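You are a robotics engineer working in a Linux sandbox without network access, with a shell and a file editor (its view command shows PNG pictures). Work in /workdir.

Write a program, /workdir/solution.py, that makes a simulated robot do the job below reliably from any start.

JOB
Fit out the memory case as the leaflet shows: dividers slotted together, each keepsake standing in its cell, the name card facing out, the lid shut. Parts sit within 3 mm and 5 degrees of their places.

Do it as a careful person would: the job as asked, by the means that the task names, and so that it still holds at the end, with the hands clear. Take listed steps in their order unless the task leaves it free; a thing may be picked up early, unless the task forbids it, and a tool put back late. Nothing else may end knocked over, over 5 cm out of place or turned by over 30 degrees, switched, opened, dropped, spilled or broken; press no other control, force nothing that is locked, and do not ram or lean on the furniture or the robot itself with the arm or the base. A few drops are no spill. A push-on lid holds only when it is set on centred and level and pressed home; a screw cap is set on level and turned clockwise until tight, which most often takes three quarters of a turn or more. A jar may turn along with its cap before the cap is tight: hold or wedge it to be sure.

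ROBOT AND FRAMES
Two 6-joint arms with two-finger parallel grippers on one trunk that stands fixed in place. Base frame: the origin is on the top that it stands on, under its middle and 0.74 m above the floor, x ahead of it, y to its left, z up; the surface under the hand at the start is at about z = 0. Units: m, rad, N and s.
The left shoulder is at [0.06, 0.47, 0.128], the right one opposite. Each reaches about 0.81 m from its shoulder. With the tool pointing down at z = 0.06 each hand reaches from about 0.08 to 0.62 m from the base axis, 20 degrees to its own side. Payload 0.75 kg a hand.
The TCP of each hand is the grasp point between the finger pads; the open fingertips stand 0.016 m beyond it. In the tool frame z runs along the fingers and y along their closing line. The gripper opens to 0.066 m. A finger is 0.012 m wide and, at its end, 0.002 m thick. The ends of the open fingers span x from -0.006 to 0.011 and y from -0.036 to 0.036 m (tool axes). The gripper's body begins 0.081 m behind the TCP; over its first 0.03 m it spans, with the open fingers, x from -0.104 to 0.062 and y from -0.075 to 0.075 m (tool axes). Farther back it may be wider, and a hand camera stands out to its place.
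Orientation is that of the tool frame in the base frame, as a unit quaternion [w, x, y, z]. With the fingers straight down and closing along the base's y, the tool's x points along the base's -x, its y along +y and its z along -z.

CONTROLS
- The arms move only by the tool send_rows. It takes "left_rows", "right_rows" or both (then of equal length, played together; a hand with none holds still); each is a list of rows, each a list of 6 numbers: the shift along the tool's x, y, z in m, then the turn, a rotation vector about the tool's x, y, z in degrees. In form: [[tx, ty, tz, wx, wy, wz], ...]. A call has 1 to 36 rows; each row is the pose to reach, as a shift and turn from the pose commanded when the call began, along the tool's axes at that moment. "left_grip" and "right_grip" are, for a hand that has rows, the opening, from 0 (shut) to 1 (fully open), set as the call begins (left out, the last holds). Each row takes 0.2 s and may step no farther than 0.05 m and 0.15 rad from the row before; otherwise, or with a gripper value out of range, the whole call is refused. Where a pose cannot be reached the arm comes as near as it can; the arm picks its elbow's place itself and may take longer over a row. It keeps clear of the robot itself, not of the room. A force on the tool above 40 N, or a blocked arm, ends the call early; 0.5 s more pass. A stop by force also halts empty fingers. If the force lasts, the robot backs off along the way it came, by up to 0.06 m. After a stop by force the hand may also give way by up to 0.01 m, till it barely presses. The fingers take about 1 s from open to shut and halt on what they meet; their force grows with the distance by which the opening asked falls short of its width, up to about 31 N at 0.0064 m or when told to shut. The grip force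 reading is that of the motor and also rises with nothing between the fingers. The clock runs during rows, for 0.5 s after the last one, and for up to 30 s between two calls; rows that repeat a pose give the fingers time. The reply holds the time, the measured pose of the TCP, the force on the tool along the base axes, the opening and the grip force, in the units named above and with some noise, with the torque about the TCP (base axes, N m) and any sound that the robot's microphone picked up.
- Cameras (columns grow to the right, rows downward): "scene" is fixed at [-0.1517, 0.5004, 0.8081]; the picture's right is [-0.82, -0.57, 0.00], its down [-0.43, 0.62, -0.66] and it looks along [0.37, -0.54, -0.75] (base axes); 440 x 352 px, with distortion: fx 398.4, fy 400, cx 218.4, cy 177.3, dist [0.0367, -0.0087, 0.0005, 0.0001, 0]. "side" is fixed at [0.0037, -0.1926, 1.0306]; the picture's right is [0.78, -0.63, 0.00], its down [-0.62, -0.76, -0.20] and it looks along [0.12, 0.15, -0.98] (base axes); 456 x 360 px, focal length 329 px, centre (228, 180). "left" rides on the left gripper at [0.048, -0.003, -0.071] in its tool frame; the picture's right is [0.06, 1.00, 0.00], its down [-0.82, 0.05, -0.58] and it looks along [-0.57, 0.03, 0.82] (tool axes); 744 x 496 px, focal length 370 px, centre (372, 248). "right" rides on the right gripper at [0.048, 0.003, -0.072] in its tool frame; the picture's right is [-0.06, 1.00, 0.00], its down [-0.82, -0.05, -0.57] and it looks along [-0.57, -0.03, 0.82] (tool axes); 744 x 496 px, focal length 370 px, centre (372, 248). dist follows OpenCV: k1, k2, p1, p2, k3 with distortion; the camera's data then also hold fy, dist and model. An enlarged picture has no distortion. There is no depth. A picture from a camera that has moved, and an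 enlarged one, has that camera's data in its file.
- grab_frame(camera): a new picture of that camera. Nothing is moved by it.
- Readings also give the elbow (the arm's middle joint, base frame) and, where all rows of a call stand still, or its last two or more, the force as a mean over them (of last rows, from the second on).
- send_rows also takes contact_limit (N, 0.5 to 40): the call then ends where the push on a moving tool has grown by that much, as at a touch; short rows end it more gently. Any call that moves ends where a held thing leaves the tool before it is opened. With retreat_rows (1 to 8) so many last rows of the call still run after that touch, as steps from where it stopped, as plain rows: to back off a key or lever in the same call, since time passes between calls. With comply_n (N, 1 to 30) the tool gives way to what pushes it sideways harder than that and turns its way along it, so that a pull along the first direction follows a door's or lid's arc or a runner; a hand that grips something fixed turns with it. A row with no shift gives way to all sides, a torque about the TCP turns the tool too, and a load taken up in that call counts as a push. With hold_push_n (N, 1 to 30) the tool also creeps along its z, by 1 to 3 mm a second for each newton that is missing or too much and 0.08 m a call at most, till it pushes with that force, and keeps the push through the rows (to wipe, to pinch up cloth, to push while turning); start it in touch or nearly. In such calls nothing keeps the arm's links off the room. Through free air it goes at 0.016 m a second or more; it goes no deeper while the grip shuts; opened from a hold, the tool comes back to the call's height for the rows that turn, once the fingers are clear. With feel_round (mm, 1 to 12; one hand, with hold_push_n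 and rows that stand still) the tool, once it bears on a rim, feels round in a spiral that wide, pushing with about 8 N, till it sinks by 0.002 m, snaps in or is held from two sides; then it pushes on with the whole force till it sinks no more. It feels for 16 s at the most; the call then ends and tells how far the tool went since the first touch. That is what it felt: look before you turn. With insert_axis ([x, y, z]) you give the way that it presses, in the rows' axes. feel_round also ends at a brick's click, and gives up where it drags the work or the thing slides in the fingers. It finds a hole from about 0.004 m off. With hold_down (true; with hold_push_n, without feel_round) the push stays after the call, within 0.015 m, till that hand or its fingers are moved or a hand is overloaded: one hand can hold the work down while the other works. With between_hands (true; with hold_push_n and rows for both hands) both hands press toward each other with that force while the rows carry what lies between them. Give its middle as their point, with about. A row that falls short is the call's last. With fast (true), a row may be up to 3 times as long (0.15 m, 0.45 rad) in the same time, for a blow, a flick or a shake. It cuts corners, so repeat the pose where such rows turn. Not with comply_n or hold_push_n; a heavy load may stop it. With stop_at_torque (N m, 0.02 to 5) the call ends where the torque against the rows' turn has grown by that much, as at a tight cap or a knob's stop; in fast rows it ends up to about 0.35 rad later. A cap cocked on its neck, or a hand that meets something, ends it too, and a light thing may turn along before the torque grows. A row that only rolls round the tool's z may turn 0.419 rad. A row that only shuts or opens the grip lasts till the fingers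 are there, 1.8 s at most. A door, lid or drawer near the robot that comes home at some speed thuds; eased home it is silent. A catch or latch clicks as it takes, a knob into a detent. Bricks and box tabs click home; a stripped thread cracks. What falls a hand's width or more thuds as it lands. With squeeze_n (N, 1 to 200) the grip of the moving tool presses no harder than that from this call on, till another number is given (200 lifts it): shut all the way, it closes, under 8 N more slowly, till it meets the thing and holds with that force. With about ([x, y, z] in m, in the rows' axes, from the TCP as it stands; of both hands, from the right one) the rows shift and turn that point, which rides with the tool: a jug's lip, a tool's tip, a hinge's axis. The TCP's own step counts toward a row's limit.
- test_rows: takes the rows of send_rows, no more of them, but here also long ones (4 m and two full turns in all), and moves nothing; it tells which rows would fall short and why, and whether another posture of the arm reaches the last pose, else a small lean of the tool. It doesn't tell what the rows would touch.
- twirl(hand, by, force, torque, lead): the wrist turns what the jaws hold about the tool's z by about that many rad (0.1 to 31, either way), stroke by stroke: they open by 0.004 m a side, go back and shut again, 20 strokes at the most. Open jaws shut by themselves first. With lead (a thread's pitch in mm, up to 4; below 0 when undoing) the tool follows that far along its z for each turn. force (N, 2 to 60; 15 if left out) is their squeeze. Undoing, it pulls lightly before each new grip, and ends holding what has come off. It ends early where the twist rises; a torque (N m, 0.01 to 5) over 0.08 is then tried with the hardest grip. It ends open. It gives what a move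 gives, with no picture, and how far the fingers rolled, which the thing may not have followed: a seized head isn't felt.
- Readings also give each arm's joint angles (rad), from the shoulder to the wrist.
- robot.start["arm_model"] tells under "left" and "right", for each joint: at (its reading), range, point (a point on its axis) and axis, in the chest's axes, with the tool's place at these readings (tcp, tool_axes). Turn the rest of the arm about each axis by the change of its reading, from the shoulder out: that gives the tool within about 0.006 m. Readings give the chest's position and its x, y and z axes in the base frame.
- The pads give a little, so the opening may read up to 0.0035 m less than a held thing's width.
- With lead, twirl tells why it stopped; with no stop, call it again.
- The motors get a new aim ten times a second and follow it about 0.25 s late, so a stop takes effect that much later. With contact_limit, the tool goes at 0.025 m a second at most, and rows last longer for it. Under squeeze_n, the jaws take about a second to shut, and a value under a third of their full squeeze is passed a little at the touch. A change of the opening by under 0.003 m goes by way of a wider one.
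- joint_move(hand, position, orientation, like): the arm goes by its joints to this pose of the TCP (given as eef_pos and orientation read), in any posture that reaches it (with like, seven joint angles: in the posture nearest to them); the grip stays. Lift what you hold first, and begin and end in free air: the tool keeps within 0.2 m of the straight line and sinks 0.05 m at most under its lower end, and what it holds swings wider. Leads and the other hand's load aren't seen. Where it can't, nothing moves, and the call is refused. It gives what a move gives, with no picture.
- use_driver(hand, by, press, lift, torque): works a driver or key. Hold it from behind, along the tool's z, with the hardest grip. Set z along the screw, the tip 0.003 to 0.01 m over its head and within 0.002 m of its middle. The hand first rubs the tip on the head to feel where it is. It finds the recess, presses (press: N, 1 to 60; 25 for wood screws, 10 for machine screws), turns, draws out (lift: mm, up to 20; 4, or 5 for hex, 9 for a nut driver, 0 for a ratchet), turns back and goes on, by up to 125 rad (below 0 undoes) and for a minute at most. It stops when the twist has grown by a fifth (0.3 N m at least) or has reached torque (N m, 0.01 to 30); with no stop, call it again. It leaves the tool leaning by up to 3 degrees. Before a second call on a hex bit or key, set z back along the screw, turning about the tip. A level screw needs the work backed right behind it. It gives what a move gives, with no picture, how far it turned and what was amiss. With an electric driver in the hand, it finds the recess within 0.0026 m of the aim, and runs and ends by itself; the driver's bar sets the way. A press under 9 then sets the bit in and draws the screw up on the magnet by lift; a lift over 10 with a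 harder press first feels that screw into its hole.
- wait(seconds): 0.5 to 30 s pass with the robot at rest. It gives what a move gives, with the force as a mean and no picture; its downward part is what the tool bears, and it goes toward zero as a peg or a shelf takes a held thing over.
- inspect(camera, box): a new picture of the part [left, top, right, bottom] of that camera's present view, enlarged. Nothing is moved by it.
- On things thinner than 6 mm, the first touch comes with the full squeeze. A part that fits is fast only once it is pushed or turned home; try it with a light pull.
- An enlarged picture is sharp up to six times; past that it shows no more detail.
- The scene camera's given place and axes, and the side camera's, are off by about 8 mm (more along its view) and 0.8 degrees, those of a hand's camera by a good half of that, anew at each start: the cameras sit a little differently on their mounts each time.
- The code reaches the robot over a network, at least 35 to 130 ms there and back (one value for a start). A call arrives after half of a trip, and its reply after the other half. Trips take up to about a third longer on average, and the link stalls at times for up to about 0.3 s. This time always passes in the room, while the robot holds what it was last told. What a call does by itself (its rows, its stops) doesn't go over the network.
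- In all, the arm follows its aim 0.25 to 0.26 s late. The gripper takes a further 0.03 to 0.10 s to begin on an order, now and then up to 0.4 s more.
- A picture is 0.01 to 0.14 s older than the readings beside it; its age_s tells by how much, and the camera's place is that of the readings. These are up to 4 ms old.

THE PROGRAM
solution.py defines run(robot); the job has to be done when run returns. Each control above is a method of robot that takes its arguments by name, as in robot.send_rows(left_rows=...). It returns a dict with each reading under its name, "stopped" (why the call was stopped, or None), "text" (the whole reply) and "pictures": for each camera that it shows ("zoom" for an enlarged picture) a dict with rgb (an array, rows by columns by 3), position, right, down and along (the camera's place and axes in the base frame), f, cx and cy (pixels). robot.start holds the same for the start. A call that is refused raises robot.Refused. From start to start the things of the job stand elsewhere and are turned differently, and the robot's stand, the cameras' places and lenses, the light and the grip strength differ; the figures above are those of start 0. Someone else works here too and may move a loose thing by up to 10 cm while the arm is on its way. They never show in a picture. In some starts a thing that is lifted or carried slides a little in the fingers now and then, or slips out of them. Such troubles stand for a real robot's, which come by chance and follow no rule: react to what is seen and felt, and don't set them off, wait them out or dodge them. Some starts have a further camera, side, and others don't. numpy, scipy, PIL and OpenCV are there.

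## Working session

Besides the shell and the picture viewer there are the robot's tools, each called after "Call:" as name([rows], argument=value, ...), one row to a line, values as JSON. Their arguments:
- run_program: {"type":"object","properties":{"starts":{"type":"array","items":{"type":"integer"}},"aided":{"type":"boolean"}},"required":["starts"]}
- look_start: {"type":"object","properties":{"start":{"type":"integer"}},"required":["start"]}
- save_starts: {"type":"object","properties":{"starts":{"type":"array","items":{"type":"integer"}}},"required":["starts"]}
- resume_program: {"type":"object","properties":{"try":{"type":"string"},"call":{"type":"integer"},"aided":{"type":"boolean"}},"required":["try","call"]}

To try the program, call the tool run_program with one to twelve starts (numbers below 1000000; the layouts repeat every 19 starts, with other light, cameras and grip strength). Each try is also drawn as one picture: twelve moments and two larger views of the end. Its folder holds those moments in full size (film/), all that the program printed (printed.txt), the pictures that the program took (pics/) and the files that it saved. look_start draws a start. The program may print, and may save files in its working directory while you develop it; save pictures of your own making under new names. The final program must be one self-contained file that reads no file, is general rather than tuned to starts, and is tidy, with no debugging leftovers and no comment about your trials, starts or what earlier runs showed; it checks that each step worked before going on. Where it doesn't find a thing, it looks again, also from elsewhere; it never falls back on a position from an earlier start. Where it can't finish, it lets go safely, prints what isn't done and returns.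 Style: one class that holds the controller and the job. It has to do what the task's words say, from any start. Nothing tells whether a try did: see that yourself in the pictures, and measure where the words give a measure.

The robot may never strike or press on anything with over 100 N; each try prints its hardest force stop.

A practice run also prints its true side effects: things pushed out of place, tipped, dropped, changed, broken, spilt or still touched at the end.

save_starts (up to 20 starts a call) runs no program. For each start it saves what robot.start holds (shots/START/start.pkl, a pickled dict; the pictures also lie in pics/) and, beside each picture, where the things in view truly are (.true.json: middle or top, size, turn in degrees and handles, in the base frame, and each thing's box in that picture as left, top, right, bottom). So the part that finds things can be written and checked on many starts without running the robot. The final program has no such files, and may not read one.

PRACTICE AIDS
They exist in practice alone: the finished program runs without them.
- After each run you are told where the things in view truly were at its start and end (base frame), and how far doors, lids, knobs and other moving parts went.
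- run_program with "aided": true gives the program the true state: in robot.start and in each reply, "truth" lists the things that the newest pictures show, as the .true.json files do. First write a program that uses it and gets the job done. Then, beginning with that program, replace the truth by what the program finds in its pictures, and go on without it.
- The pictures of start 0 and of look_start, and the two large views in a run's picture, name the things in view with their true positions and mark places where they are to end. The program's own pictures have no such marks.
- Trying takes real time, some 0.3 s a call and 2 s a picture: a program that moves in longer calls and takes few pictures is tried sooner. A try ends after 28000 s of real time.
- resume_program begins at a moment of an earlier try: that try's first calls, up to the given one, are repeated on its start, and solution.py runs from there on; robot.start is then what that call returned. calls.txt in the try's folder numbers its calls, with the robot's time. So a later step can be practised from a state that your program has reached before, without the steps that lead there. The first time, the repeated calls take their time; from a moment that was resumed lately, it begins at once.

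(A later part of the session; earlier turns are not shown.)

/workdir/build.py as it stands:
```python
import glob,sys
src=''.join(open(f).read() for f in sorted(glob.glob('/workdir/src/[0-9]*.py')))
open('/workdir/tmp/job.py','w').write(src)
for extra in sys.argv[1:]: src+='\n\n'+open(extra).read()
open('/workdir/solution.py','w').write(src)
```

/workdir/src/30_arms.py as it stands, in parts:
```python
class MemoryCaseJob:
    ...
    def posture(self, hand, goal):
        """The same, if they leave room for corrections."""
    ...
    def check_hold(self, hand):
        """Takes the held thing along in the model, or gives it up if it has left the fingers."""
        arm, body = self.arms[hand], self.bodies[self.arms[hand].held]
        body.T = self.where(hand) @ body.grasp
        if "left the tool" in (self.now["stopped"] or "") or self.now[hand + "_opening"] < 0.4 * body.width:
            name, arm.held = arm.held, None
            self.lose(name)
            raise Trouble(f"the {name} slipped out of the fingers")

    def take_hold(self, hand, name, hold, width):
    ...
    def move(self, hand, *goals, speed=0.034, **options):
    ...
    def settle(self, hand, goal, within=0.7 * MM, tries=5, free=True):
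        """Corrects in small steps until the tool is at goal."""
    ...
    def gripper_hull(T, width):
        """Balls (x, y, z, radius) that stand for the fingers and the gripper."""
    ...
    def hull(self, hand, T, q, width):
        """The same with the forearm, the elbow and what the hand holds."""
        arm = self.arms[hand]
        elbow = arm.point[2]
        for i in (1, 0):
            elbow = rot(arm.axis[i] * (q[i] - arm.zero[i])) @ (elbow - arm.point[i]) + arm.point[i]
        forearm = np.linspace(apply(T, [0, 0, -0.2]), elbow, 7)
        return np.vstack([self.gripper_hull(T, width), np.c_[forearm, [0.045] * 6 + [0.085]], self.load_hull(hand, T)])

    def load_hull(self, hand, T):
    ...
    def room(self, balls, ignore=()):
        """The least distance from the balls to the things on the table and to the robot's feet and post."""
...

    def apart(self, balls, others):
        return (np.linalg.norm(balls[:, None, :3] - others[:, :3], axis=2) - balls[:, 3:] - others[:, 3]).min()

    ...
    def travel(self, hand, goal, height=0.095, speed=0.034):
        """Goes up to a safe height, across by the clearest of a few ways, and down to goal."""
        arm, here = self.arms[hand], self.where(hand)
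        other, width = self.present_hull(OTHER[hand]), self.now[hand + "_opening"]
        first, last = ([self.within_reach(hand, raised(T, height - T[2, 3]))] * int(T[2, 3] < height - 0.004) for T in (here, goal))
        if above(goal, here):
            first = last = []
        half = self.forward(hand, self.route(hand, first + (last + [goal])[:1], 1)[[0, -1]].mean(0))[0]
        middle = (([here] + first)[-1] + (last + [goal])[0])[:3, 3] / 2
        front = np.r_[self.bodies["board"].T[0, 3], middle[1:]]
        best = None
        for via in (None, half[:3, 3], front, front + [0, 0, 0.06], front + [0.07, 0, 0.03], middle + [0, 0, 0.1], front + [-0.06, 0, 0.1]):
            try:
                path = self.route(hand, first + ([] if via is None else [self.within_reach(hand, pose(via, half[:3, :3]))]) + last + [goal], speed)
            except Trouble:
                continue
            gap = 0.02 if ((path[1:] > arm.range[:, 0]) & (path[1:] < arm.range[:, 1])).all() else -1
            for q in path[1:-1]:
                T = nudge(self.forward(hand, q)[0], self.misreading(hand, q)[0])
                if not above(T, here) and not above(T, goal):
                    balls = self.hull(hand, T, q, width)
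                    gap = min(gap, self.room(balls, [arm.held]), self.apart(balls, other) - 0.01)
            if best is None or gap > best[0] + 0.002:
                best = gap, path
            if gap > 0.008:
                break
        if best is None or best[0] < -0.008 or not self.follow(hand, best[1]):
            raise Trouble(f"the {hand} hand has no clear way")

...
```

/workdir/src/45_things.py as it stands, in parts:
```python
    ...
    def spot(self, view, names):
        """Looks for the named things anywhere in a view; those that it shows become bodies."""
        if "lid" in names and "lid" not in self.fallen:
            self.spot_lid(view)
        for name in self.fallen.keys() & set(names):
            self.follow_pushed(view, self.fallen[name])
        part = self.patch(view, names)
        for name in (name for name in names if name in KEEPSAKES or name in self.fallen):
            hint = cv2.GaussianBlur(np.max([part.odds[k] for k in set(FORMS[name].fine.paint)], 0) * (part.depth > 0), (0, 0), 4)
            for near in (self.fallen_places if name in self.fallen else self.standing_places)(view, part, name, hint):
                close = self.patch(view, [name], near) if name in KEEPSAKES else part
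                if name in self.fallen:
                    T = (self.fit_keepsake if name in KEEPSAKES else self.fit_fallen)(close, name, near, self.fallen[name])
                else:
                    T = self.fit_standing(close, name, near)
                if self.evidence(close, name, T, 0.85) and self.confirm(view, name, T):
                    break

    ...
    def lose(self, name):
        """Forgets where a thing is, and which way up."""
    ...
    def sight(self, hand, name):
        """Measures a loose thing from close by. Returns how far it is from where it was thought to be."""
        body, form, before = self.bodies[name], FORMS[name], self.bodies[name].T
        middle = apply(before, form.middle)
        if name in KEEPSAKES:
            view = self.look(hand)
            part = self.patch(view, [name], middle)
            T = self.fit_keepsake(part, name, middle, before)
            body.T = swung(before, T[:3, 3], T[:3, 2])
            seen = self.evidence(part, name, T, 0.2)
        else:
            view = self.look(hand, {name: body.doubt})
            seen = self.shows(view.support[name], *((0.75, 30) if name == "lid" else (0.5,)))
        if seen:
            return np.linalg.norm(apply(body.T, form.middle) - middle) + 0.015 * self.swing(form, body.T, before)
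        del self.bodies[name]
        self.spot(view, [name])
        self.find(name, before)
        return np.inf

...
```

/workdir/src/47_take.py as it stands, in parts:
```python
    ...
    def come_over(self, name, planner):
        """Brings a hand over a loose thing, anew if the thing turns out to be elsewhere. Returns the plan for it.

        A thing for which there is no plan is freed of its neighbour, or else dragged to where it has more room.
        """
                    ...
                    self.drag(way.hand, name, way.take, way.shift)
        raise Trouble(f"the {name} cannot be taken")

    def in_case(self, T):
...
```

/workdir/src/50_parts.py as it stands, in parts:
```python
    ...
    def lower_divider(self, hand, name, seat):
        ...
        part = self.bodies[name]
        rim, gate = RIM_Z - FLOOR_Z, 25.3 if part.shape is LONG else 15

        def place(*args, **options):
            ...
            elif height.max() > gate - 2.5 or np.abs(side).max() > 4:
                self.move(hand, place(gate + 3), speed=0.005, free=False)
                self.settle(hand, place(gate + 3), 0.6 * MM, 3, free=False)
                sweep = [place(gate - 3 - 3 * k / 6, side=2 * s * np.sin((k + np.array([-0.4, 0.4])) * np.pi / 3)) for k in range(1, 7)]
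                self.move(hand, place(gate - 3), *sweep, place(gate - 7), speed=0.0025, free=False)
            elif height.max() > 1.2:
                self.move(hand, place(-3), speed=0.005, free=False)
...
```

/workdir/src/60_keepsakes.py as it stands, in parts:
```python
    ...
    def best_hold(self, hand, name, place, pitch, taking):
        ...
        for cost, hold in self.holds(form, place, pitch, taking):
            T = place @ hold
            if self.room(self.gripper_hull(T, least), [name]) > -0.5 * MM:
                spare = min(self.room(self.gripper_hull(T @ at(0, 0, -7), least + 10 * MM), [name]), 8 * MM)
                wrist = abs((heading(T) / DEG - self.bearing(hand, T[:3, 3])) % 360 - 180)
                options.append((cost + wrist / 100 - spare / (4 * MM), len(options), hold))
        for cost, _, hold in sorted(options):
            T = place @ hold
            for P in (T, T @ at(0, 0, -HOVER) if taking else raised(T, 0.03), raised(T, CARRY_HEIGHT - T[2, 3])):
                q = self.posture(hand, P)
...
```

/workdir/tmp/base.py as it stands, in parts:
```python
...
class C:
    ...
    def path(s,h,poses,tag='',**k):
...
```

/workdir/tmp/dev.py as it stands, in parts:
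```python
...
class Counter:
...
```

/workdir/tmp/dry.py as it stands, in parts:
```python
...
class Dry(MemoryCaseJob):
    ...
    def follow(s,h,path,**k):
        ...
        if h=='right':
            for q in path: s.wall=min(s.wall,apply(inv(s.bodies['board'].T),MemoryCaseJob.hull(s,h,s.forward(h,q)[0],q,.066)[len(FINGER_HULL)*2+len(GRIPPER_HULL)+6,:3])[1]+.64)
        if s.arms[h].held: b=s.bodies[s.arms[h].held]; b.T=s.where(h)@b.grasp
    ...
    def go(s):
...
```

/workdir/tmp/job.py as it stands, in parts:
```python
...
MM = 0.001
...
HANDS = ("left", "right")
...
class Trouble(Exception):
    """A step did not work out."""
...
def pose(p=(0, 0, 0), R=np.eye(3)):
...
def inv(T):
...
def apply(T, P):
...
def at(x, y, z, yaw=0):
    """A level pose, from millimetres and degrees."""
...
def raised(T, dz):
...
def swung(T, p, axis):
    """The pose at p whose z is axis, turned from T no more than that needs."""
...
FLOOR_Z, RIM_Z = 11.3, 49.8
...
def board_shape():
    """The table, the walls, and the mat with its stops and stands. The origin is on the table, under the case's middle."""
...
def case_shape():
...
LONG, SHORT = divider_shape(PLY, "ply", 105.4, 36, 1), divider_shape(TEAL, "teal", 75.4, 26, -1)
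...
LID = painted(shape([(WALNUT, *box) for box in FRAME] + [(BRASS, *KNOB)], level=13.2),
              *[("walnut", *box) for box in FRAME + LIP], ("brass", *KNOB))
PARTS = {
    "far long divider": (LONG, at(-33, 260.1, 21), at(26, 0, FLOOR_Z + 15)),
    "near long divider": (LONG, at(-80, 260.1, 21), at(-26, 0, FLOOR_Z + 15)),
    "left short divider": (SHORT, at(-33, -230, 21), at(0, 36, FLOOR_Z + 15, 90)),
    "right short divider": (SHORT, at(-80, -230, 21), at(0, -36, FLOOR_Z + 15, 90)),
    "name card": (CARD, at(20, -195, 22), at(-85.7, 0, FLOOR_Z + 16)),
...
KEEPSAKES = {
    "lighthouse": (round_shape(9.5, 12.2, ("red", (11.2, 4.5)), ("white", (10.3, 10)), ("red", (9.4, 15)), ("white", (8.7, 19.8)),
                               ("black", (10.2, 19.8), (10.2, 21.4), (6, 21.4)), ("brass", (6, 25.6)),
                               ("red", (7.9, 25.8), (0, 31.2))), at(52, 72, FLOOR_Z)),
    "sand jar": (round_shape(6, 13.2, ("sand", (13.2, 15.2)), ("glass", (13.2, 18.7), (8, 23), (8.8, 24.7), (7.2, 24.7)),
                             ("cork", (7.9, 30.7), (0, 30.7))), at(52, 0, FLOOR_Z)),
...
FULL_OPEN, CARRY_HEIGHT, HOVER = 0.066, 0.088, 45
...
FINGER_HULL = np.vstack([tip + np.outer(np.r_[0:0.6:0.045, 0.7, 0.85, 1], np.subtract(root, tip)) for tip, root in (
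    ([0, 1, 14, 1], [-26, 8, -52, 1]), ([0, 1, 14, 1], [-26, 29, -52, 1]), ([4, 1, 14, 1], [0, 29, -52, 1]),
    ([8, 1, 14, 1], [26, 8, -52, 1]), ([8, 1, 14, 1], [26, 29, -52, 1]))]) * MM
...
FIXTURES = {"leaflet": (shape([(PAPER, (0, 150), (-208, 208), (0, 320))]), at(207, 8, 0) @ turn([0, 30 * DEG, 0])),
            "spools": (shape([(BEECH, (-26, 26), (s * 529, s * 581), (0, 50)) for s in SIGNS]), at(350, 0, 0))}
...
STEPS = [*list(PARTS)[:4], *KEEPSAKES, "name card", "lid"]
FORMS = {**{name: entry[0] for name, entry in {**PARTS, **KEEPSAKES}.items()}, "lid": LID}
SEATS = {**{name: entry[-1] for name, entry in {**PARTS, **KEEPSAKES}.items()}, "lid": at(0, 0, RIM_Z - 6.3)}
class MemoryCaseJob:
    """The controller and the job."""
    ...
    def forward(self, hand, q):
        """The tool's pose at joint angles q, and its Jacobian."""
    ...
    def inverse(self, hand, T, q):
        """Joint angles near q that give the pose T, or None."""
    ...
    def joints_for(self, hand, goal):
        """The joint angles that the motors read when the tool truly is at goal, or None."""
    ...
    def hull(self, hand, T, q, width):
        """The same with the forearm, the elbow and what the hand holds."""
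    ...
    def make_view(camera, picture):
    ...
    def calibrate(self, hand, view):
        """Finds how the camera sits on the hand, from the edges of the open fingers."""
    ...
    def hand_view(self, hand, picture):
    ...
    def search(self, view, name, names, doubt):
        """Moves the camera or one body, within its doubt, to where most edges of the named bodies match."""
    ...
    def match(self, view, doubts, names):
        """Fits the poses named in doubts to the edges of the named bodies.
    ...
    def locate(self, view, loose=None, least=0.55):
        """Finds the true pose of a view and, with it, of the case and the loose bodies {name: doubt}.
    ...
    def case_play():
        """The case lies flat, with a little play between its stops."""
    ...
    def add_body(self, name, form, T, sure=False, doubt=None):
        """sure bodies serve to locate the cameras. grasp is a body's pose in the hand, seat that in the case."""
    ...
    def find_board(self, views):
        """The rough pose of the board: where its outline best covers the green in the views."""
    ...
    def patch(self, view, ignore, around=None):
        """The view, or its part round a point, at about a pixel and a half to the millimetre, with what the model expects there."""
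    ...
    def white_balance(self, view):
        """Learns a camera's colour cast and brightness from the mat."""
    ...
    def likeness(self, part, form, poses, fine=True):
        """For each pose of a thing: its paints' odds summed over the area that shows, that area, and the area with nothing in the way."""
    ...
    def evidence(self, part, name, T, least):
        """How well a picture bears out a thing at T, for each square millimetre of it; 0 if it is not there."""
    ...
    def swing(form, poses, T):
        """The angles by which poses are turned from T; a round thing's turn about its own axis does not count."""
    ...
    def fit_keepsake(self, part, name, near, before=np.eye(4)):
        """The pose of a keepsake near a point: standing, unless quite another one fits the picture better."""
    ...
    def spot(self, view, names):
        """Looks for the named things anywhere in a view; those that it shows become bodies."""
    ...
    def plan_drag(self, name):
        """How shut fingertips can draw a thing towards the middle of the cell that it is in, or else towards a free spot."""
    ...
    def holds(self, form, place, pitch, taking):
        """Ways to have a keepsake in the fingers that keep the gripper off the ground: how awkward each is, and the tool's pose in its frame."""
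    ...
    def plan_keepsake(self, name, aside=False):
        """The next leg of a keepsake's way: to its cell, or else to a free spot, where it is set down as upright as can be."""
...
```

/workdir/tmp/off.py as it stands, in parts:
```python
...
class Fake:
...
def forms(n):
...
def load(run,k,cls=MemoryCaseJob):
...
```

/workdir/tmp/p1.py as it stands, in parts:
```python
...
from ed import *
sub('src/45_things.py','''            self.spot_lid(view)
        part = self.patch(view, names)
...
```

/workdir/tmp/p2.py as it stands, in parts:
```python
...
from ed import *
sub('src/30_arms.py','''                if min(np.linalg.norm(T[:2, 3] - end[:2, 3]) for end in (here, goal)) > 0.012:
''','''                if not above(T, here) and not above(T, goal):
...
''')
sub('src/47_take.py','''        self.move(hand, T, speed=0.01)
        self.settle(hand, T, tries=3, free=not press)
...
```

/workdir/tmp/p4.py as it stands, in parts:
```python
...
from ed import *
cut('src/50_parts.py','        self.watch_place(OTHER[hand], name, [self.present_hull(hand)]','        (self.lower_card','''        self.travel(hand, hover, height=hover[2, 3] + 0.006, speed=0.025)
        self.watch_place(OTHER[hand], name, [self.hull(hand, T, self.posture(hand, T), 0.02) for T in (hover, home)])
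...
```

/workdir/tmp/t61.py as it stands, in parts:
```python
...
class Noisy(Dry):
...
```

View /workdir/tmp/m1.png

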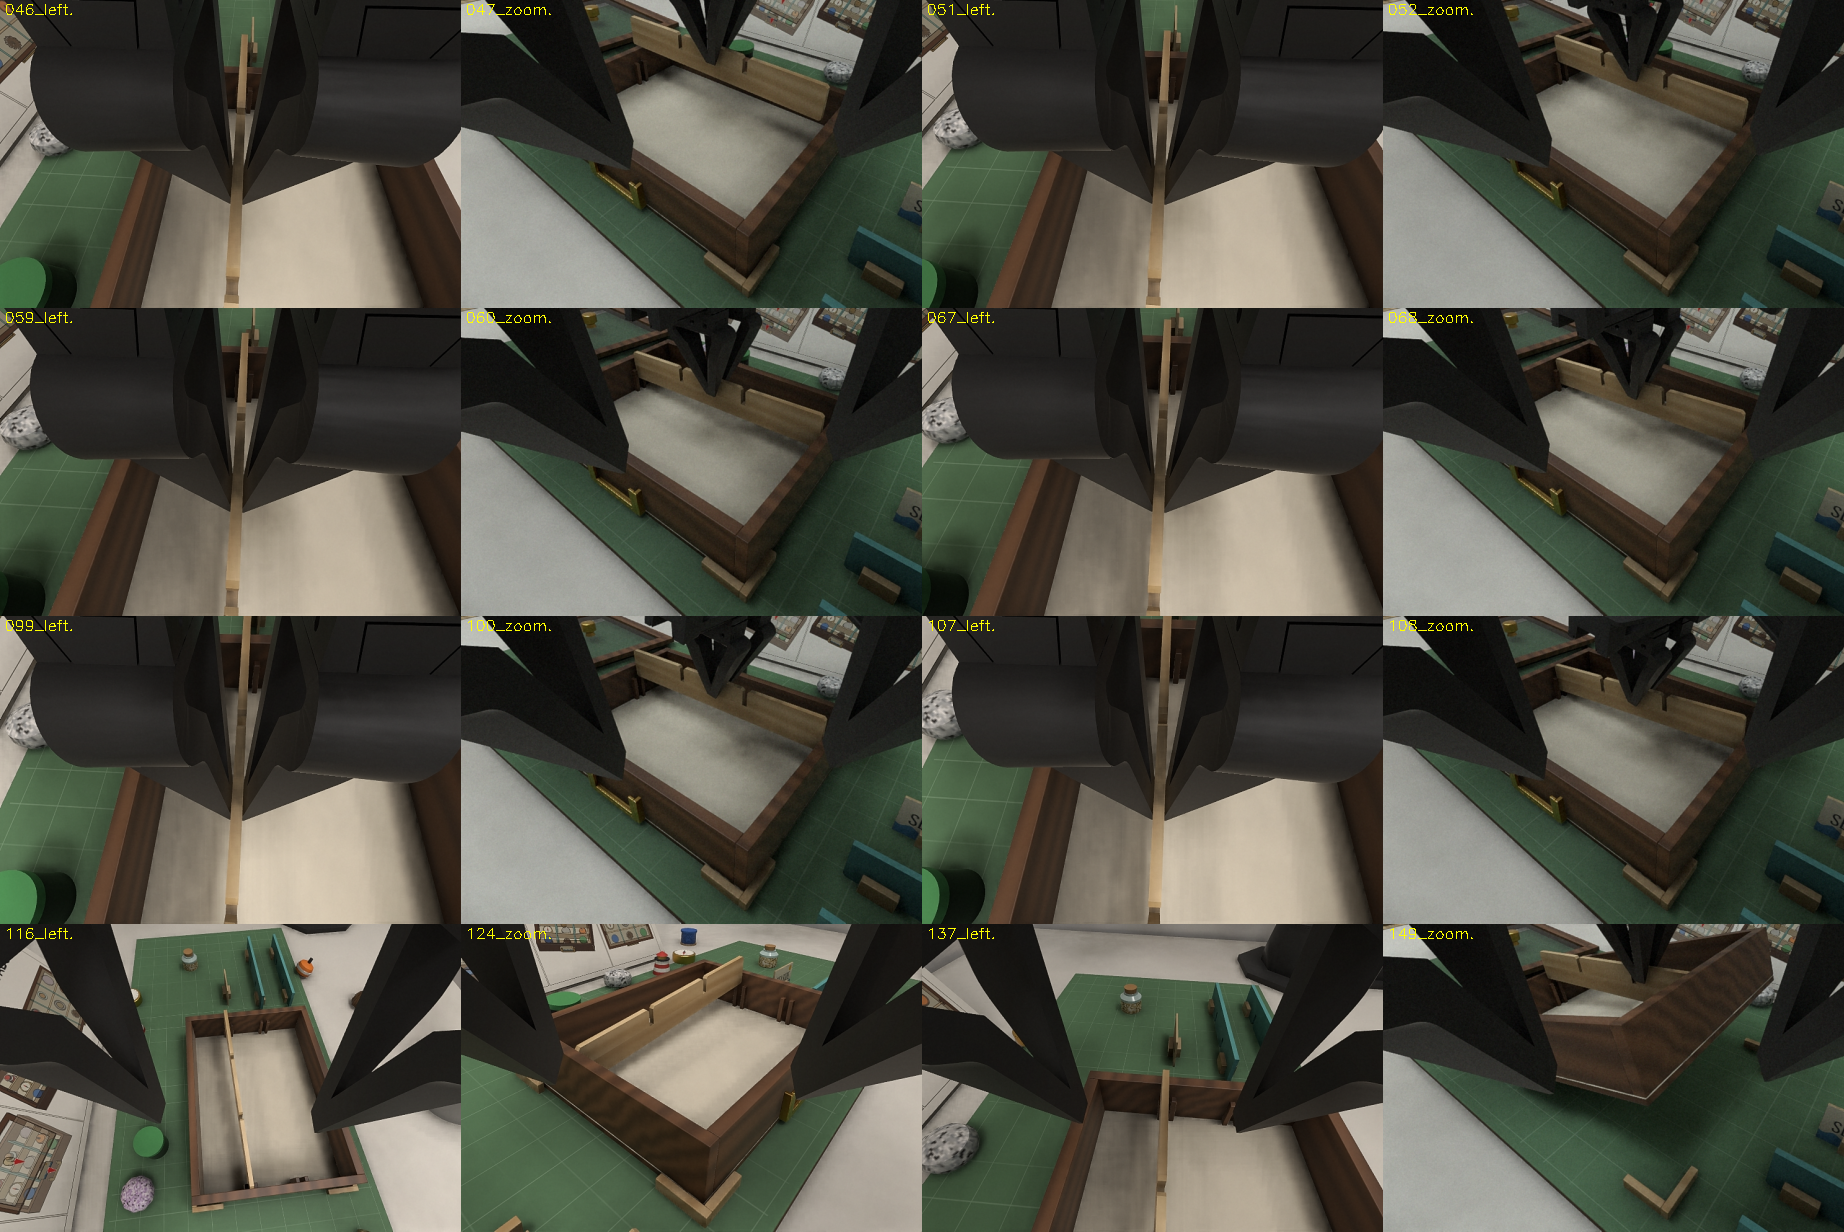

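```bash
cd /workdir; P=runs/030_start105/pics; python3 - <<'E'
import cv2,numpy as np
P='runs/030_start105/pics/'
rows=[]
a=[cv2.resize(np.clip(cv2.imread(P+f'{k:03d}_left.png')[::-1,::-1][0:220,330:450]*1.7,0,255).astype(np.uint8),None,fx=1.9,fy=1.9,interpolation=cv2.INTER_CUBIC) for k in (46,51,59,67,75,83,91,107)]
b=[cv2.resize(np.clip(cv2.imread(P+f'{k:03d}_zoom.png')[::-1,::-1][0:260,230:686]*1.7,0,255).astype(np.uint8),None,fx=1,fy=1,interpolation=cv2.INTER_CUBIC) for k in (47,52,60,68,76,84,92,108)]
M=np.vstack([np.hstack(a),np.hstack(b[:4]),np.hstack(b[4:])]); cv2.imwrite('tmp/m1.png',M)
E
```

```text
(no output)
```

View /workdir/tmp/m1.png

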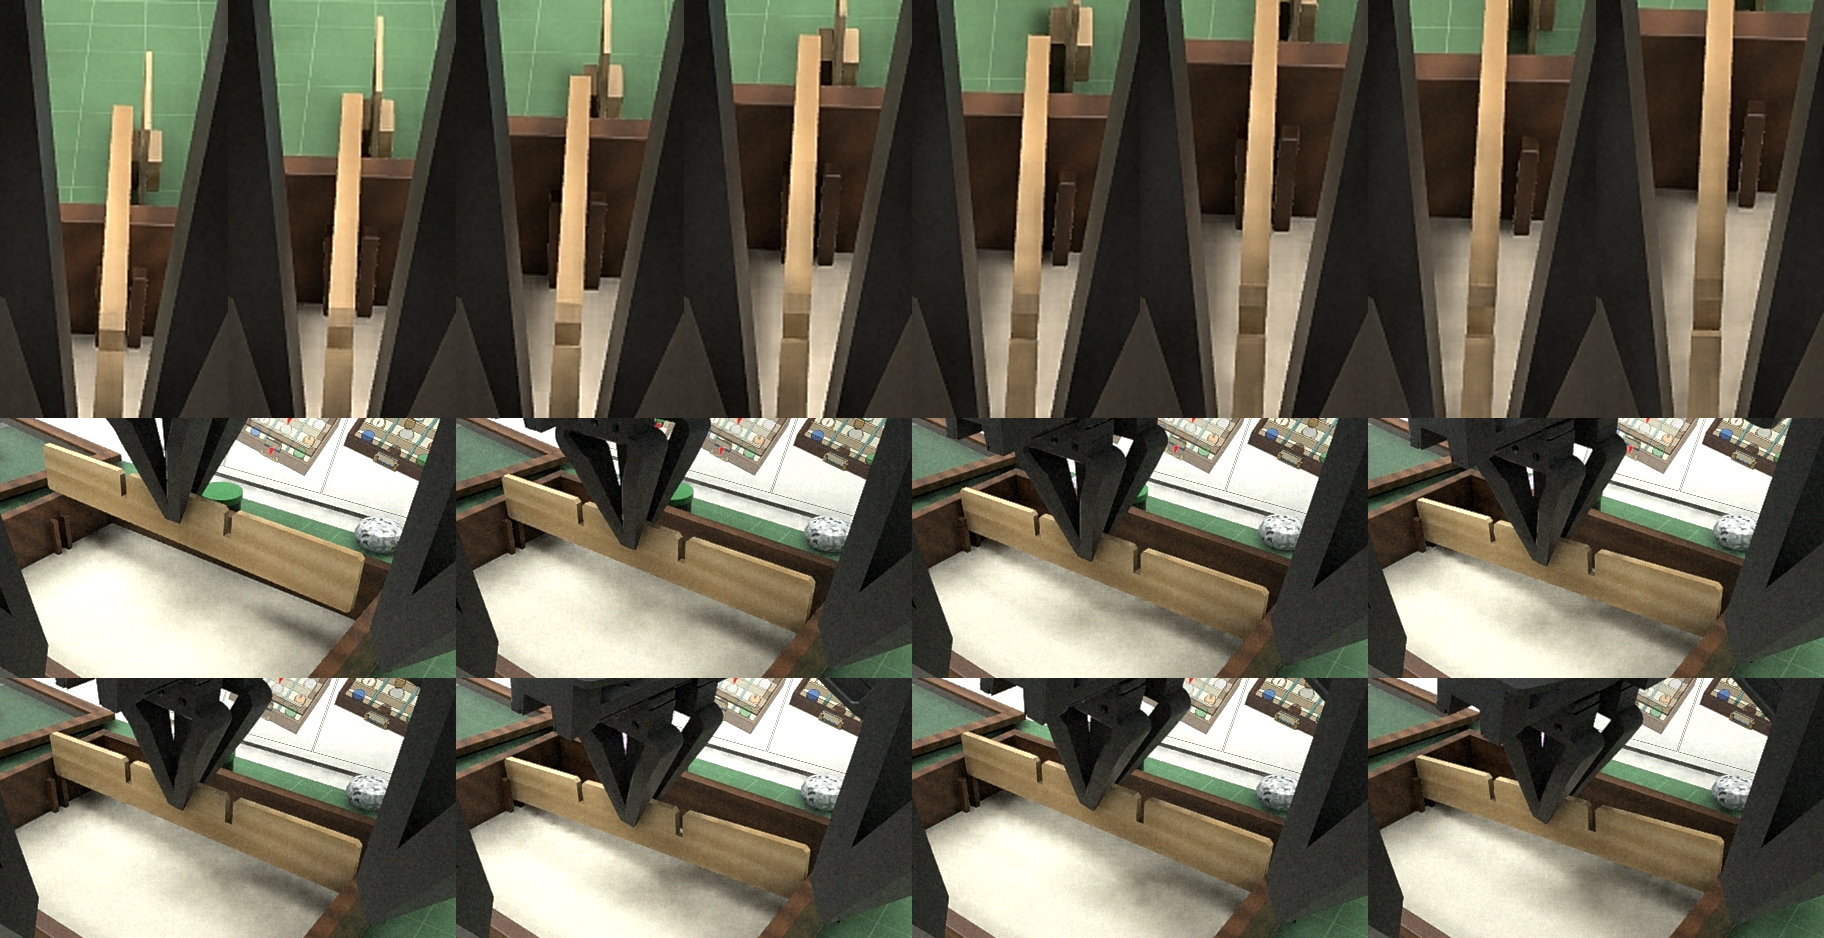

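```bash
cd /workdir; python3 - <<'E'
import glob,re,collections
H=collections.Counter()
for f in sorted(glob.glob('runs/0[23]*/printed.txt')):
    if f.split('/')[1][:3] in('020','029'): continue
    cur=None; seq=[]
    def flush():
        if cur and 'divider' in cur and seq:
            H[(cur.split()[1],len(seq))]+=1
            if len(seq)>=6:
                print(f.split('/')[1],cur)
                for s in seq: print('     ',s)
    for l in open(f):
        m=re.match(r'(\w[\w ]+) call \d+ t',l)
        if m: flush(); cur=m.group(1); seq=[]
        m=re.search(r'change.*?\]\s+(\[\[.*?\]\])',l)
        if m: seq.append(m.group(1))
    flush()
print(sorted(H.items()))
E
```

```text
026_start57 far long divider
      [[0.4, 2.8, 38.0], [-1.6, 2.7, 43.2]]
      [[0.2, -0.4, 31.9], [-0.5, -0.8, 19.2]]
      [[0.1, -0.5, 17.6], [0.1, -0.5, 16.7]]
      [[-0.4, -1.7, 3.2], [-1.2, -1.7, 1.2]]
      [[-2.6, 2.0, 2.6], [-2.3, 2.0, 1.9]]
      [[-4.5, 0.9, 4.0], [-3.0, 0.9, 2.5]]
      [[-3.2, -1.2, 25.7], [-1.7, -1.3, 31.5]]
      [[-3.6, -3.0, 20.2], [-2.5, -3.3, 32.5]]
      [[-4.6, -1.4, 18.7], [-3.4, -1.9, 33.8]]
      [[0.4, 0.8, 54.5], [-1.1, 0.8, 49.2]]
      [[-1.5, 0.0, 34.7], [0.1, -0.1, 27.3]]
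      [[-0.4, 0.7, 16.5], [-1.0, 0.7, 16.9]]
      [[-1.8, -1.8, 1.0], [-1.7, -1.8, 1.0]]
027_start5016 near long divider
      [[2.4, 3.9, 41.1], [1.2, 3.8, 45.7]]
      [[2.3, -0.6, 32.6], [4.0, -0.6, 26.7]]
      [[1.8, 4.1, 23.4], [0.7, 3.9, 15.5]]
      [[2.1, -0.6, 23.9], [0.9, -0.7, 19.6]]
      [[1.9, -0.3, 23.7], [1.0, -0.4, 17.4]]
      [[1.9, -0.4, 23.1], [1.0, -0.5, 17.1]]
      [[2.1, -0.3, 24.0], [1.0, -0.4, 15.9]]
      [[1.5, 4.3, 18.7], [0.9, 4.1, 11.5]]
      [[1.2, -0.5, -0.2], [0.8, -0.5, -0.1]]
028_start48 far long divider
      [[0.5, 2.5, 39.3], [-1.3, 2.4, 44.9]]
      [[1.3, -0.1, 32.5], [3.7, -0.2, 26.5]]
      [[0.6, -1.0, 22.9], [0.5, -1.1, 16.2]]
      [[2.3, -1.0, 25.7], [0.4, -1.5, 11.8]]
      [[0.6, -1.0, 21.3], [0.5, -1.1, 14.8]]
      [[0.8, -1.1, 15.9], [0.4, -1.7, -0.3]]
      [[0.2, -1.0, -0.0], [0.6, -1.0, -0.2]]
031_start105 near long divider
      [[0.3, 1.7, 42.6], [-0.6, 1.6, 46.6]]
      [[-0.1, -1.0, 33.5], [0.9, -1.1, 26.2]]
      [[1.8, -1.3, 24.3], [0.2, -1.4, 16.8]]
      [[0.9, -1.4, 22.8], [0.2, -1.4, 21.2]]
      [[0.5, -1.5, 20.7], [-0.6, -1.6, 14.7]]
      [[0.7, -1.0, 2.3], [0.3, -1.0, 0.1]]
      [[0.7, -0.9, -0.4], [0.2, -0.9, 0.3]]
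[(('long', 4), 44), (('long', 5), 3), (('long', 7), 2), (('long', 9), 1), (('long', 13), 1), (('short', 4), 44), (('short', 5), 4)]
```

```bash
cd /workdir; export OMP_NUM_THREADS=1 OPENBLAS_NUM_THREADS=1; cat > tmp/t62.py <<'E'
import sys; sys.path.insert(0,'/workdir/tmp')
from off import *
R='/workdir/runs/030_start102/pics/'
def pic(n):
    d=json.load(open(R+n+'.json')); d['rgb']=cv2.imread(R+n+'.png')[...,::-1].copy(); return d
class Re(MemoryCaseJob):
    def reading(s,h): return s.forward(h,s.q[h])[0],s.q[h]
    def view(s,n):
        h=n.split('_')[1]; p=pic(n); read=s.make_view(h,p).given@inv(s.arms[h].given_mount)
        s.q[h]=s.inverse(h,read,s.joints_for(h,read)); v=s.hand_view(h,p); v.located=s.locate(v); return v
def build():
    j=Re(Fake(pickle.load(open('/workdir/shots/102/start.pkl','rb')))); j.q={h:MemoryCaseJob.reading(j,h)[1] for h in HANDS}
    P=j.robot.start['pictures']
    for h in HANDS: j.calibrate(h,j.make_view(h,P[h]))
    board=j.find_board([j.hand_view(c,p) if c in HANDS else j.make_view(c,p) for c,p in P.items()])
    j.add_body("board", board_shape(), board, sure=True); j.add_body("case", case_shape(), board, sure=True, doubt=j.case_play())
    for name,(form,place) in FIXTURES.items(): j.add_body(name,form,board@place)
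    for name,(form,stand,_) in PARTS.items(): j.add_body(name,form,board@stand,sure=True)
    for n in ('002_left','006_right'): v=j.view(n); print(n,v.located); j.white_balance(v)
    for n in STEPS[:10]:
        j.add_body(n,FORMS[n],j.bodies['case'].T@SEATS[n],sure=n in PARTS); j.bodies[n].seat=SEATS[n]
    j.views=[j.view(f.split('/')[-1][:-4]) for f in sorted(glob.glob(R+'*_left.png')) if 343<=int(f.split('/')[-1][:3])<=372]
    print([v.located for v in j.views]); return j
if __name__=='__main__':
    j=build(); pickle.dump(j,open('/workdir/tmp/j102.pkl','wb'))
E
cat > tmp/t63.py <<'E'
from t62 import *
import t62,__main__; __main__.Re=Re
j=pickle.load(open('/workdir/tmp/j102.pkl','rb'))
for n,b in j.bodies.items(): b.shape=forms(n)
name='reel'; form=FORMS[name]; C=j.bodies['case'].T@SEATS[name]
def show(T): L=inv(C)@T; return (apply(L,form.middle)*1000).round(1),L[:3,2].round(2)
j.fallen[name]=C
for k,v in enumerate(j.views):
    t=time.time()
    if name not in j.bodies:
        j.spot(v,[name]); print(k,'spot',show(j.bodies[name].T) if name in j.bodies else None,round(time.time()-t)); continue
    body=j.bodies[name]; before=body.T; middle=apply(before,form.middle)
    part=j.patch(v,[name],middle); T=j.fit_keepsake(part,name,middle,before); body.T=swung(before,T[:3,3],T[:3,2]); seen=j.evidence(part,name,T,0.2)
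    d=np.linalg.norm(apply(body.T,form.middle)-middle)+0.015*j.swing(form,body.T,before)
    print(k,'sight',show(T),'seen',round(float(seen),2),'moved',round(d*1000,1),[round(float(x[0])) for x in j.likeness(part,form,T[None])],round(time.time()-t),flush=True)
E
timeout 250 python3 tmp/t62.py; cd tmp; timeout 250 python3 t63.py
```

```text
002_left True
006_right True
[True, True, True, True, True, True, True, True, True, True, True, True]
0 spot (array([-3.4, -7.5, 15.1]), array([-0.12, -0.99, -0.  ])) 6
1 sight (array([-3.8, -8.2, 16. ]), array([-0.11, -0.99,  0.09])) seen 1.89 moved 2.7 [1267, 671, 672] 3
2 sight (array([-3.5, -7.7, 15.1]), array([-0.09, -1.  ,  0.  ])) seen 1.76 moved 2.5 [1316, 750, 750] 3
3 sight (array([-3.4, -7.6, 15.4]), array([-0.08, -1.  ,  0.03])) seen 1.96 moved 0.8 [1313, 669, 670] 3
4 sight (array([-3.5, -7.8, 15.1]), array([-0.08, -1.  ,  0.01])) seen 1.76 moved 0.7 [1335, 757, 757] 3
5 sight (array([-4.2, -7.4, 15.3]), array([-0.07, -1.  ,  0.03])) seen 1.94 moved 1.2 [1289, 665, 670] 3
6 sight (array([-3.4, -7.6, 15.2]), array([-0.07, -1.  ,  0.01])) seen 1.73 moved 1.1 [1305, 752, 752] 3
7 sight (array([-3.8, -7.2, 15.3]), array([-0.05, -1.  , -0.02])) seen 1.9 moved 1.2 [1289, 678, 681] 3
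8 sight (array([-3.4, -7.7, 15.1]), array([-0.07, -1.  ,  0.  ])) seen 1.79 moved 1.2 [1361, 759, 759] 3
9 sight (array([-4.3, -8.2, 15.9]), array([-0.09, -0.99,  0.08])) seen 1.9 moved 2.5 [1266, 667, 671] 2
10 sight (array([-3.4, -7.7, 15.1]), array([-0.07, -1.  ,  0.  ])) seen 1.74 moved 2.6 [1307, 753, 753] 3
11 sight (array([-3.5, -8. , 15.6]), array([-0.1 , -0.99,  0.05])) seen 1.94 moved 1.5 [1298, 670, 671] 3
```

```bash
cd /workdir/tmp; export OMP_NUM_THREADS=1 OPENBLAS_NUM_THREADS=1; sed -e 's/^j.fallen\[name\]=C/pass/' -e 's/enumerate(j.views)/enumerate(j.views[:7])/' t63.py > t64.py; cat >> t64.py <<'E'
j.fallen[name]=C; j.views=j.views[:3]
del j.bodies[name]; j.spot(j.views[2],[name]); print(show(j.bodies[name].T))
for n,p in (('larch cone',(.449,-.281)),('film tub',(.412,.012))): j.add_body(n,FORMS[n],j.bodies['board'].T@pose([p[0]-.265,p[1]+.015,.006]))
j.add_body('lid',LID,j.bodies['board'].T@at(93,265,5))
t=time.time(); p=j.plan_keepsake(name); print(p and (p.hand,p.cost,(inv(j.bodies['board'].T)@p.goal)[:3,2:].T),time.time()-t)
if not p: t=time.time(); print(j.plan_drag(name),time.time()-t)
E
timeout 250 python3 t64.py
```

```text
0 spot (array([ -5.4, -10.2,  13. ]), array([0., 0., 1.])) 1
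1 sight (array([-4.1, -8.1, 15.7]), array([-0.09, -0.99,  0.06])) seen 1.92 moved 26.3 [1281, 667, 671] 3
2 sight (array([-3.3, -9.9, 13. ]), array([0., 0., 1.])) seen 1.25 moved 26.0 [1032, 829, 829] 2
3 sight (array([-3.6, -7.8, 15.6]), array([-0.1 , -0.99,  0.05])) seen 1.97 moved 26.2 [1315, 667, 671] 2
4 sight (array([ -3.8, -10.8,  13. ]), array([0., 0., 1.])) seen 1.23 moved 26.7 [1022, 830, 830] 2
5 sight (array([-4.1, -7.4, 15.4]), array([-0.09, -1.  ,  0.04])) seen 1.94 moved 27.1 [1291, 666, 671] 2
6 sight (array([-3.4, -9.9, 13. ]), array([0., 0., 1.])) seen 1.25 moved 26.6 [1035, 828, 828] 2
(array([-3.9, -8.1, 16.3]), array([-0.09, -0.99,  0.12]))
None 18.722086906433105
namespace(cost=np.float64(0.16957062449972363), hand='left', take=array([[ 0.095,  0.069, -0.993,  0.032],
       [ 0.579, -0.816, -0.001, -0.002],
       [-0.81 , -0.575, -0.118,  0.02 ],
       [ 0.   ,  0.   ,  0.   ,  1.   ]]), shift=array([ 0.005,  0.009, -0.   ])) 1.1631240844726562
```

```bash
cd /workdir; export OMP_NUM_THREADS=1 OPENBLAS_NUM_THREADS=1; cat tmp/ed.py; python3 - <<'E'
def sub(f,a,b):
    p='src/'+f; s=open(p).read(); assert s.count(a)==1,(f,a,s.count(a)); open(p,'w').write(s.replace(a,b))
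sub('30_arms.py','''        return np.vstack([self.gripper_hull(T, width), np.c_[forearm, [0.045] * 6 + [0.085]], self.load_hull(hand, T)])
''','''        return np.vstack([self.gripper_hull(T, width), self.load_hull(hand, T), np.c_[forearm, [0.045] * 6 + [0.085]]])
''')
sub('30_arms.py','"""The same with the forearm, the elbow and what the hand holds."""','"""The same with what the hand holds, the forearm and, last, the elbow."""')
sub('30_arms.py','''                    gap = min(gap, self.room(balls, [arm.held]), self.apart(balls, other) - 0.01)
''','''                    elbow_room = self.room(balls[-1:], self.bodies.keys() - {"board"})  # no camera checks it, so it needs more
                    gap = min(gap, self.room(balls, [arm.held]), elbow_room / 4, self.apart(balls, other) - 0.01)
''')
sub('50_parts.py','''        rim, gate = RIM_Z - FLOOR_Z, 25.3 if part.shape is LONG else 15
''','''        rim, gate, lead = RIM_Z - FLOOR_Z, 25.3 if part.shape is LONG else 15, None
''')
sub('50_parts.py','''                self.move(hand, place(gate + 3), speed=0.005, free=False)
                self.settle(hand, place(gate + 3), 0.6 * MM, 3, free=False)
                sweep = [place(gate - 3 - 3 * k / 6, side=2 * s * np.sin((k + np.array([-0.4, 0.4])) * np.pi / 3)) for k in range(1, 7)]
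                self.move(hand, place(gate - 3), *sweep, place(gate - 7), speed=0.0025, free=False)
''','''                lead = np.zeros(2) if lead is None else np.clip(lead - 0.7 * side, -3, 3)  # an end that rubs on the wall lags
                self.move(hand, place(gate + 3, side=lead), speed=0.005, free=False)
                self.settle(hand, place(gate + 3, side=lead), 0.6 * MM, 3, free=False)
                sweep = [place(gate - 3 - k / 2, side=lead + 2 * s * np.sin((k + np.array([-0.4, 0.4])) * np.pi / 3)) for k in range(1, 7)]
                self.move(hand, place(gate - 3, side=lead), *sweep, place(gate - 7, side=lead / 2), speed=0.0025, free=False)
''')
sub('45_things.py','''            seen = self.evidence(part, name, T, 0.2)
''','''            seen = self.evidence(part, name, T, 0.2)
            if self.in_case(before) and (not seen or T[2, 2] < 0.8):
                self.fallen[name] = before
''')
sub('47_take.py','''        raise Trouble(f"the {name} cannot be taken")
''','''        self.lose(name)
        raise Trouble(f"the {name} cannot be taken")
''')
E
grep -n "FINGER_HULL) \* 2" src/*.py; sed -i 's/\[len(FINGER_HULL)\*2+len(GRIPPER_HULL)+6,:3\]/[-1,:3]/' tmp/dry.py; python3 build.py; timeout 100 python3 tmp/t61.py lid 0,6 6003;  timeout 200 python3 tmp/t61.py all 0,2 6003 6 3 2 16
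```

```text
def sub(f,a,b,cnt=1):
    f='/workdir/'+f; s=open(f).read(); assert a in s,(f,a); open(f,'w').write(s.replace(a,b,cnt))
def cut(f,a,b,new):
    "replace from a up to (not including) b; b None = end"
    f='/workdir/'+f; s=open(f).read(); i=s.index(a); k=len(s) if b is None else s.index(b,i+1); open(f,'w').write(s[:i]+new+s[k:])
src/50_parts.py:62:                    if self.apart(*(hull[len(FINGER_HULL) * 2:] for hull in hulls)) > 0.015:
src/60_keepsakes.py:29:                if q is None or self.room(self.hull(hand, P, q, least)[len(FINGER_HULL) * 2:]) < 8 * MM:
6003 0 ok elbow-wall 132 rows 70 1 s
6003 1 ok elbow-wall 124 rows 72 1 s
6003 2 ok elbow-wall 122 rows 72 1 s
6003 3 ok elbow-wall 129 rows 72 1 s
6003 4 ok elbow-wall 115 rows 71 2 s
6003 5 ok elbow-wall 119 rows 72 1 s
6003 0 ok elbow-wall 132 rows 498 12 s
6003 1 ok elbow-wall 124 rows 501 7 s
6 0 ok elbow-wall 115 rows 490 8 s
6 1 ok elbow-wall 119 rows 487 7 s
3 0 ok elbow-wall 143 rows 492 8 s
3 1 ok elbow-wall 145 rows 491 7 s
2 0 ok elbow-wall 130 rows 480 7 s
2 1 ok elbow-wall 123 rows 476 7 s
16 0 ok elbow-wall 126 rows 494 8 s
16 1 ok elbow-wall 129 rows 494 8 s
```

```bash
cd /workdir; export OMP_NUM_THREADS=1 OPENBLAS_NUM_THREADS=1; python3 - <<'E'
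def sub(f,a,b):
    p='src/'+f; s=open(p).read(); assert s.count(a)==1,(f,a,s.count(a)); open(p,'w').write(s.replace(a,b))
sub('47_take.py','''        self.lose(name)
        raise Trouble(f"the {name} cannot be taken")
''','''        if name in KEEPSAKES:
            self.fallen[name] = self.bodies[name].T
        raise Trouble(f"the {name} cannot be taken")
''')
sub('45_things.py','''        for name in self.fallen.keys() & set(names):
''','''        for name in self.fallen.keys() & set(names) - {"lid"}:
''')
E
python3 build.py; grep -B2 -A1 "moved inf" runs/02[3-8]*/printed.txt | cut -c1-200 | head -70; cat > tmp/t65.py <<'E'
from t61 import *
for a in sys.argv[1:]:
    t=time.time(); j=Noisy(int(a),0,keeps=True); r=j.go(); print(a,r,'elbow-wall',round(j.wall*1000),'rows',j.rows,round(time.time()-t),'s',flush=True)
E
cd tmp; timeout 200 python3 t65.py 18 6 9 12
```

```text
runs/024_start4000/printed.txt-   plan 2s right pinch lean 57
runs/024_start4000/printed.txt-   spot v149 right UNLOCATED [('name card', True, 'me [221.  12.  76.] tilt 130 | true [   3. -193.   14.] tilt 116 yaw -90.0')] 2s
runs/024_start4000/printed.txt:   sight v149 moved inf off 309.7 me [221.  12.  76.] tilt 130 | true [   3. -193.   14.] tilt 116 yaw -90.0 UNLOCATED
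runs/024_start4000/printed.txt-   no plan 0s v149
--
runs/026_start75/printed.txt-   spot v66 right  []
runs/026_start75/printed.txt-   spot v69 right  [('sand jar', ([-0.7, -0.1, 0.0], 'tilt', 0))]
runs/026_start75/printed.txt:   sight v69 moved inf [1533.63, 1.99, 1.0] tilt 0 off 408.3 ([-0.7, -0.1, 0.0], 'tilt', 0) 
runs/026_start75/printed.txt-   sight v70 moved 0.9 [1029.18, 1.77, 1.0] tilt 0 off 407.5 ([-0.5, -0.9, 0.0], 'tilt', 0) UNLOCATED
--
runs/027_start5021/printed.txt-   spot v95 left  [('compass', False, 'me [-1. 83. 29.] tilt None | true [ 7. 89. 18.] tilt 0 yaw 141.0')] 3s
runs/027_start5021/printed.txt-   spot v98 left  [('compass', True, 'me [ 6. 89. 18.] tilt 0 | true [ 7. 89. 18.] tilt 0 yaw 141.0')] 5s
runs/027_start5021/printed.txt:   sight v98 moved inf off 17.4 me [ 6. 89. 18.] tilt 0 | true [ 7. 89. 18.] tilt 0 yaw 141.0 
runs/027_start5021/printed.txt-   no plan 29s v98
--
runs/028_start47/printed.txt-   spot v57 right  []
runs/028_start47/printed.txt-   spot v60 right  [('lighthouse', ([-0.3, 0.0, 0.0], 'tilt', 0))]
runs/028_start47/printed.txt:   sight v60 moved inf [771.43, 1.4, 1.0] tilt 0 off 352.5 ([-0.3, 0.0, 0.0], 'tilt', 0) 
runs/028_start47/printed.txt-   sight v61 moved 0.5 [941.54, 1.75, 1.0] tilt 0 off 352.9 ([-0.2, 0.5, 0.0], 'tilt', 0) 
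18 ok elbow-wall 117 rows 1086 19 s
6 ok elbow-wall 99 rows 1036 18 s
9 ok elbow-wall 131 rows 1084 26 s
12 ok elbow-wall 124 rows 996 18 s
```

```bash
cd /workdir/tmp; export OMP_NUM_THREADS=1 OPENBLAS_NUM_THREADS=1; cat > t66.py <<'E'
from t61 import *
class W(Noisy):
    def follow(s,h,path,**k):
        if h=='right':
            d=[apply(inv(s.bodies['board'].T),s.hull(h,s.forward(h,q)[0],q,.066)[-1,:3])[1]+.64 for q in path]
            if min(d)<.108: print('   ',[f.name for f in traceback.extract_stack()[-4:-1]],'min',round(min(d)*1000),'ends',round(d[0]*1000),round(d[-1]*1000),s.forward(h,path[-1])[0][:3,3].round(3),path[-1].round(2))
        return super().follow(h,path,**k)
for a in sys.argv[1:]:
    t=time.time(); j=W(int(a),0,keeps=True); r=j.go(); print(a,r,'elbow-wall',round(j.wall*1000),'rows',j.rows,round(time.time()-t),'s',flush=True)
E
timeout 500 python3 t66.py 6 0 1 4 5 7 8 10 13 14 15 17 2 2>&1 | cut -c1-200
```

```text
    ['stand_keepsake', 'come_over', 'travel'] min 99 ends 426 113 [ 0.104 -0.278  0.074] [ 1.36 -0.43  2.53 -0.01  1.    0.08]
    ['carry', 'put_keepsake', 'travel'] min 99 ends 140 374 [ 0.323 -0.014  0.106] [ 1.05  0.61  1.08 -0.01  1.41  1.09]
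6 ok elbow-wall 99 rows 1036 18 s
0 ok elbow-wall 123 rows 1147 28 s
1 ok elbow-wall 119 rows 1005 25 s
4 ok elbow-wall 128 rows 1045 25 s
5 ok elbow-wall 120 rows 1043 28 s
7 ok elbow-wall 124 rows 1040 27 s
    ['stand_keepsake', 'come_over', 'travel'] min 91 ends 341 100 [ 0.151 -0.277  0.083] [ 1.1  -0.48  2.54  0.04  0.91 -0.51]
    ['stand_keepsake', 'come_over', 'move'] min 100 ends 100 111 [ 0.151 -0.275  0.068] [ 1.1  -0.43  2.57  0.04  0.84 -0.51]
    ['carry', 'put_keepsake', 'travel'] min 96 ends 129 429 [0.327 0.071 0.106] [ 1.15  0.93  0.5  -0.12  1.57  1.14]
8 ok elbow-wall 91 rows 1036 27 s
10 ok elbow-wall 118 rows 1037 27 s
13 ok elbow-wall 118 rows 1034 21 s
14 ok elbow-wall 121 rows 1067 24 s
15 ok elbow-wall 124 rows 1091 24 s
17 ok elbow-wall 124 rows 1051 23 s
2 ok elbow-wall 130 rows 1134 26 s
```

```bash
cd /workdir; export OMP_NUM_THREADS=1 OPENBLAS_NUM_THREADS=1; python3 - <<'E'
def sub(f,a,b):
    p='src/'+f; s=open(p).read(); assert s.count(a)==1,(f,a,s.count(a)); open(p,'w').write(s.replace(a,b))
sub('30_arms.py','''                    elbow_room = self.room(balls[-1:], self.bodies.keys() - {"board"})  # no camera checks it, so it needs more
                    gap = min(gap, self.room(balls, [arm.held]), elbow_room / 4, self.apart(balls, other) - 0.01)
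''','''                    gap = min(gap, self.room(balls, [arm.held]), self.elbow_room(balls) / 4, self.apart(balls, other) - 0.01)
''')
sub('30_arms.py','''    def apart(self, balls, others):
''','''    def elbow_room(self, hull):
        """How far the elbow is from the walls. No camera checks this, so it is kept large where there is a choice."""
        return self.room(hull[-1:], self.bodies.keys() - {"board"})

    def apart(self, balls, others):
''')
sub('60_keepsakes.py','''            T = place @ hold
            for P in (T, T @ at(0, 0, -HOVER) if taking else raised(T, 0.03), raised(T, CARRY_HEIGHT - T[2, 3])):
                q = self.posture(hand, P)
                if q is None or self.room(self.hull(hand, P, q, least)[len(FINGER_HULL) * 2:]) < 8 * MM:
                    break
            else:
                return cost, hold
''','''            T, hulls = place @ hold, []
            for P in (T, T @ at(0, 0, -HOVER) if taking else raised(T, 0.03), raised(T, CARRY_HEIGHT - T[2, 3])):
                q = self.posture(hand, P)
                hulls += [] if q is None else [self.hull(hand, P, q, least)]
                if q is None or self.room(hulls[-1][len(FINGER_HULL) * 2:]) < 8 * MM:
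                    break
            else:
                return cost + max(0.03 - min(map(self.elbow_room, hulls)), 0) / (8 * MM), hold
''')
E
python3 build.py; cd tmp; cat >> t66.py <<'E'
E
sed -i 's/^for a in sys.argv\[1:\]:/def _carry(s,n,p):\n    print("     ",n,p.hand,round(p.cost,1),"pitch",round(np.degrees(np.arccos(-p.take[2,2]))),s.in_case(p.goal)); Noisy.carry(s,n,p)\nW.carry=_carry\nfor a in sys.argv[1:]:/' t66.py; timeout 500 python3 t66.py 6 8 2>&1 | cut -c1-200
```

```text
      lighthouse right -2.0 pitch 7 True
      sand jar right -1.8 pitch 7 True
      shell right -1.1 pitch 0 True
      compass right -0.8 pitch 0 True
      pebble right -1.4 pitch 0 True
      buoy right -1.3 pitch 0 True
      reel right -1.4 pitch 0 True
      larch cone right -2.1 pitch 0 True
      film tub left -1.7 pitch 0 True
6 ok elbow-wall 115 rows 1037 18 s
      lighthouse right -1.3 pitch 7 True
      sand jar right -2.6 pitch 0 True
      shell left 0.5 pitch 14 True
      compass right -1.1 pitch 0 True
      pebble right -1.2 pitch 0 True
      buoy right -1.4 pitch 0 True
      reel right -1.5 pitch 0 True
      larch cone right -2.0 pitch 0 True
      film tub right -0.8 pitch 7 True
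8 ok elbow-wall 119 rows 1051 23 s
```

```bash
cd /workdir; P=runs/030_start101/pics; python3 tmp/mont.py tmp/m1.png 4 0.62 $P/078_left.png@ $P/081_left.png@ $P/083_left.png@ $P/101_left.png@ $P/104_left.png@ $P/108_left.png@ $P/120_left.png@ $P/123_left.png@ $P/125_left.png@ $P/127_left.png@ $P/140_right.png@ $P/145_right.png@ $P/150_right.png@ $P/161_right.png@ $P/175_left.png@ $P/198_right.png@
```

```text
(no output)
```

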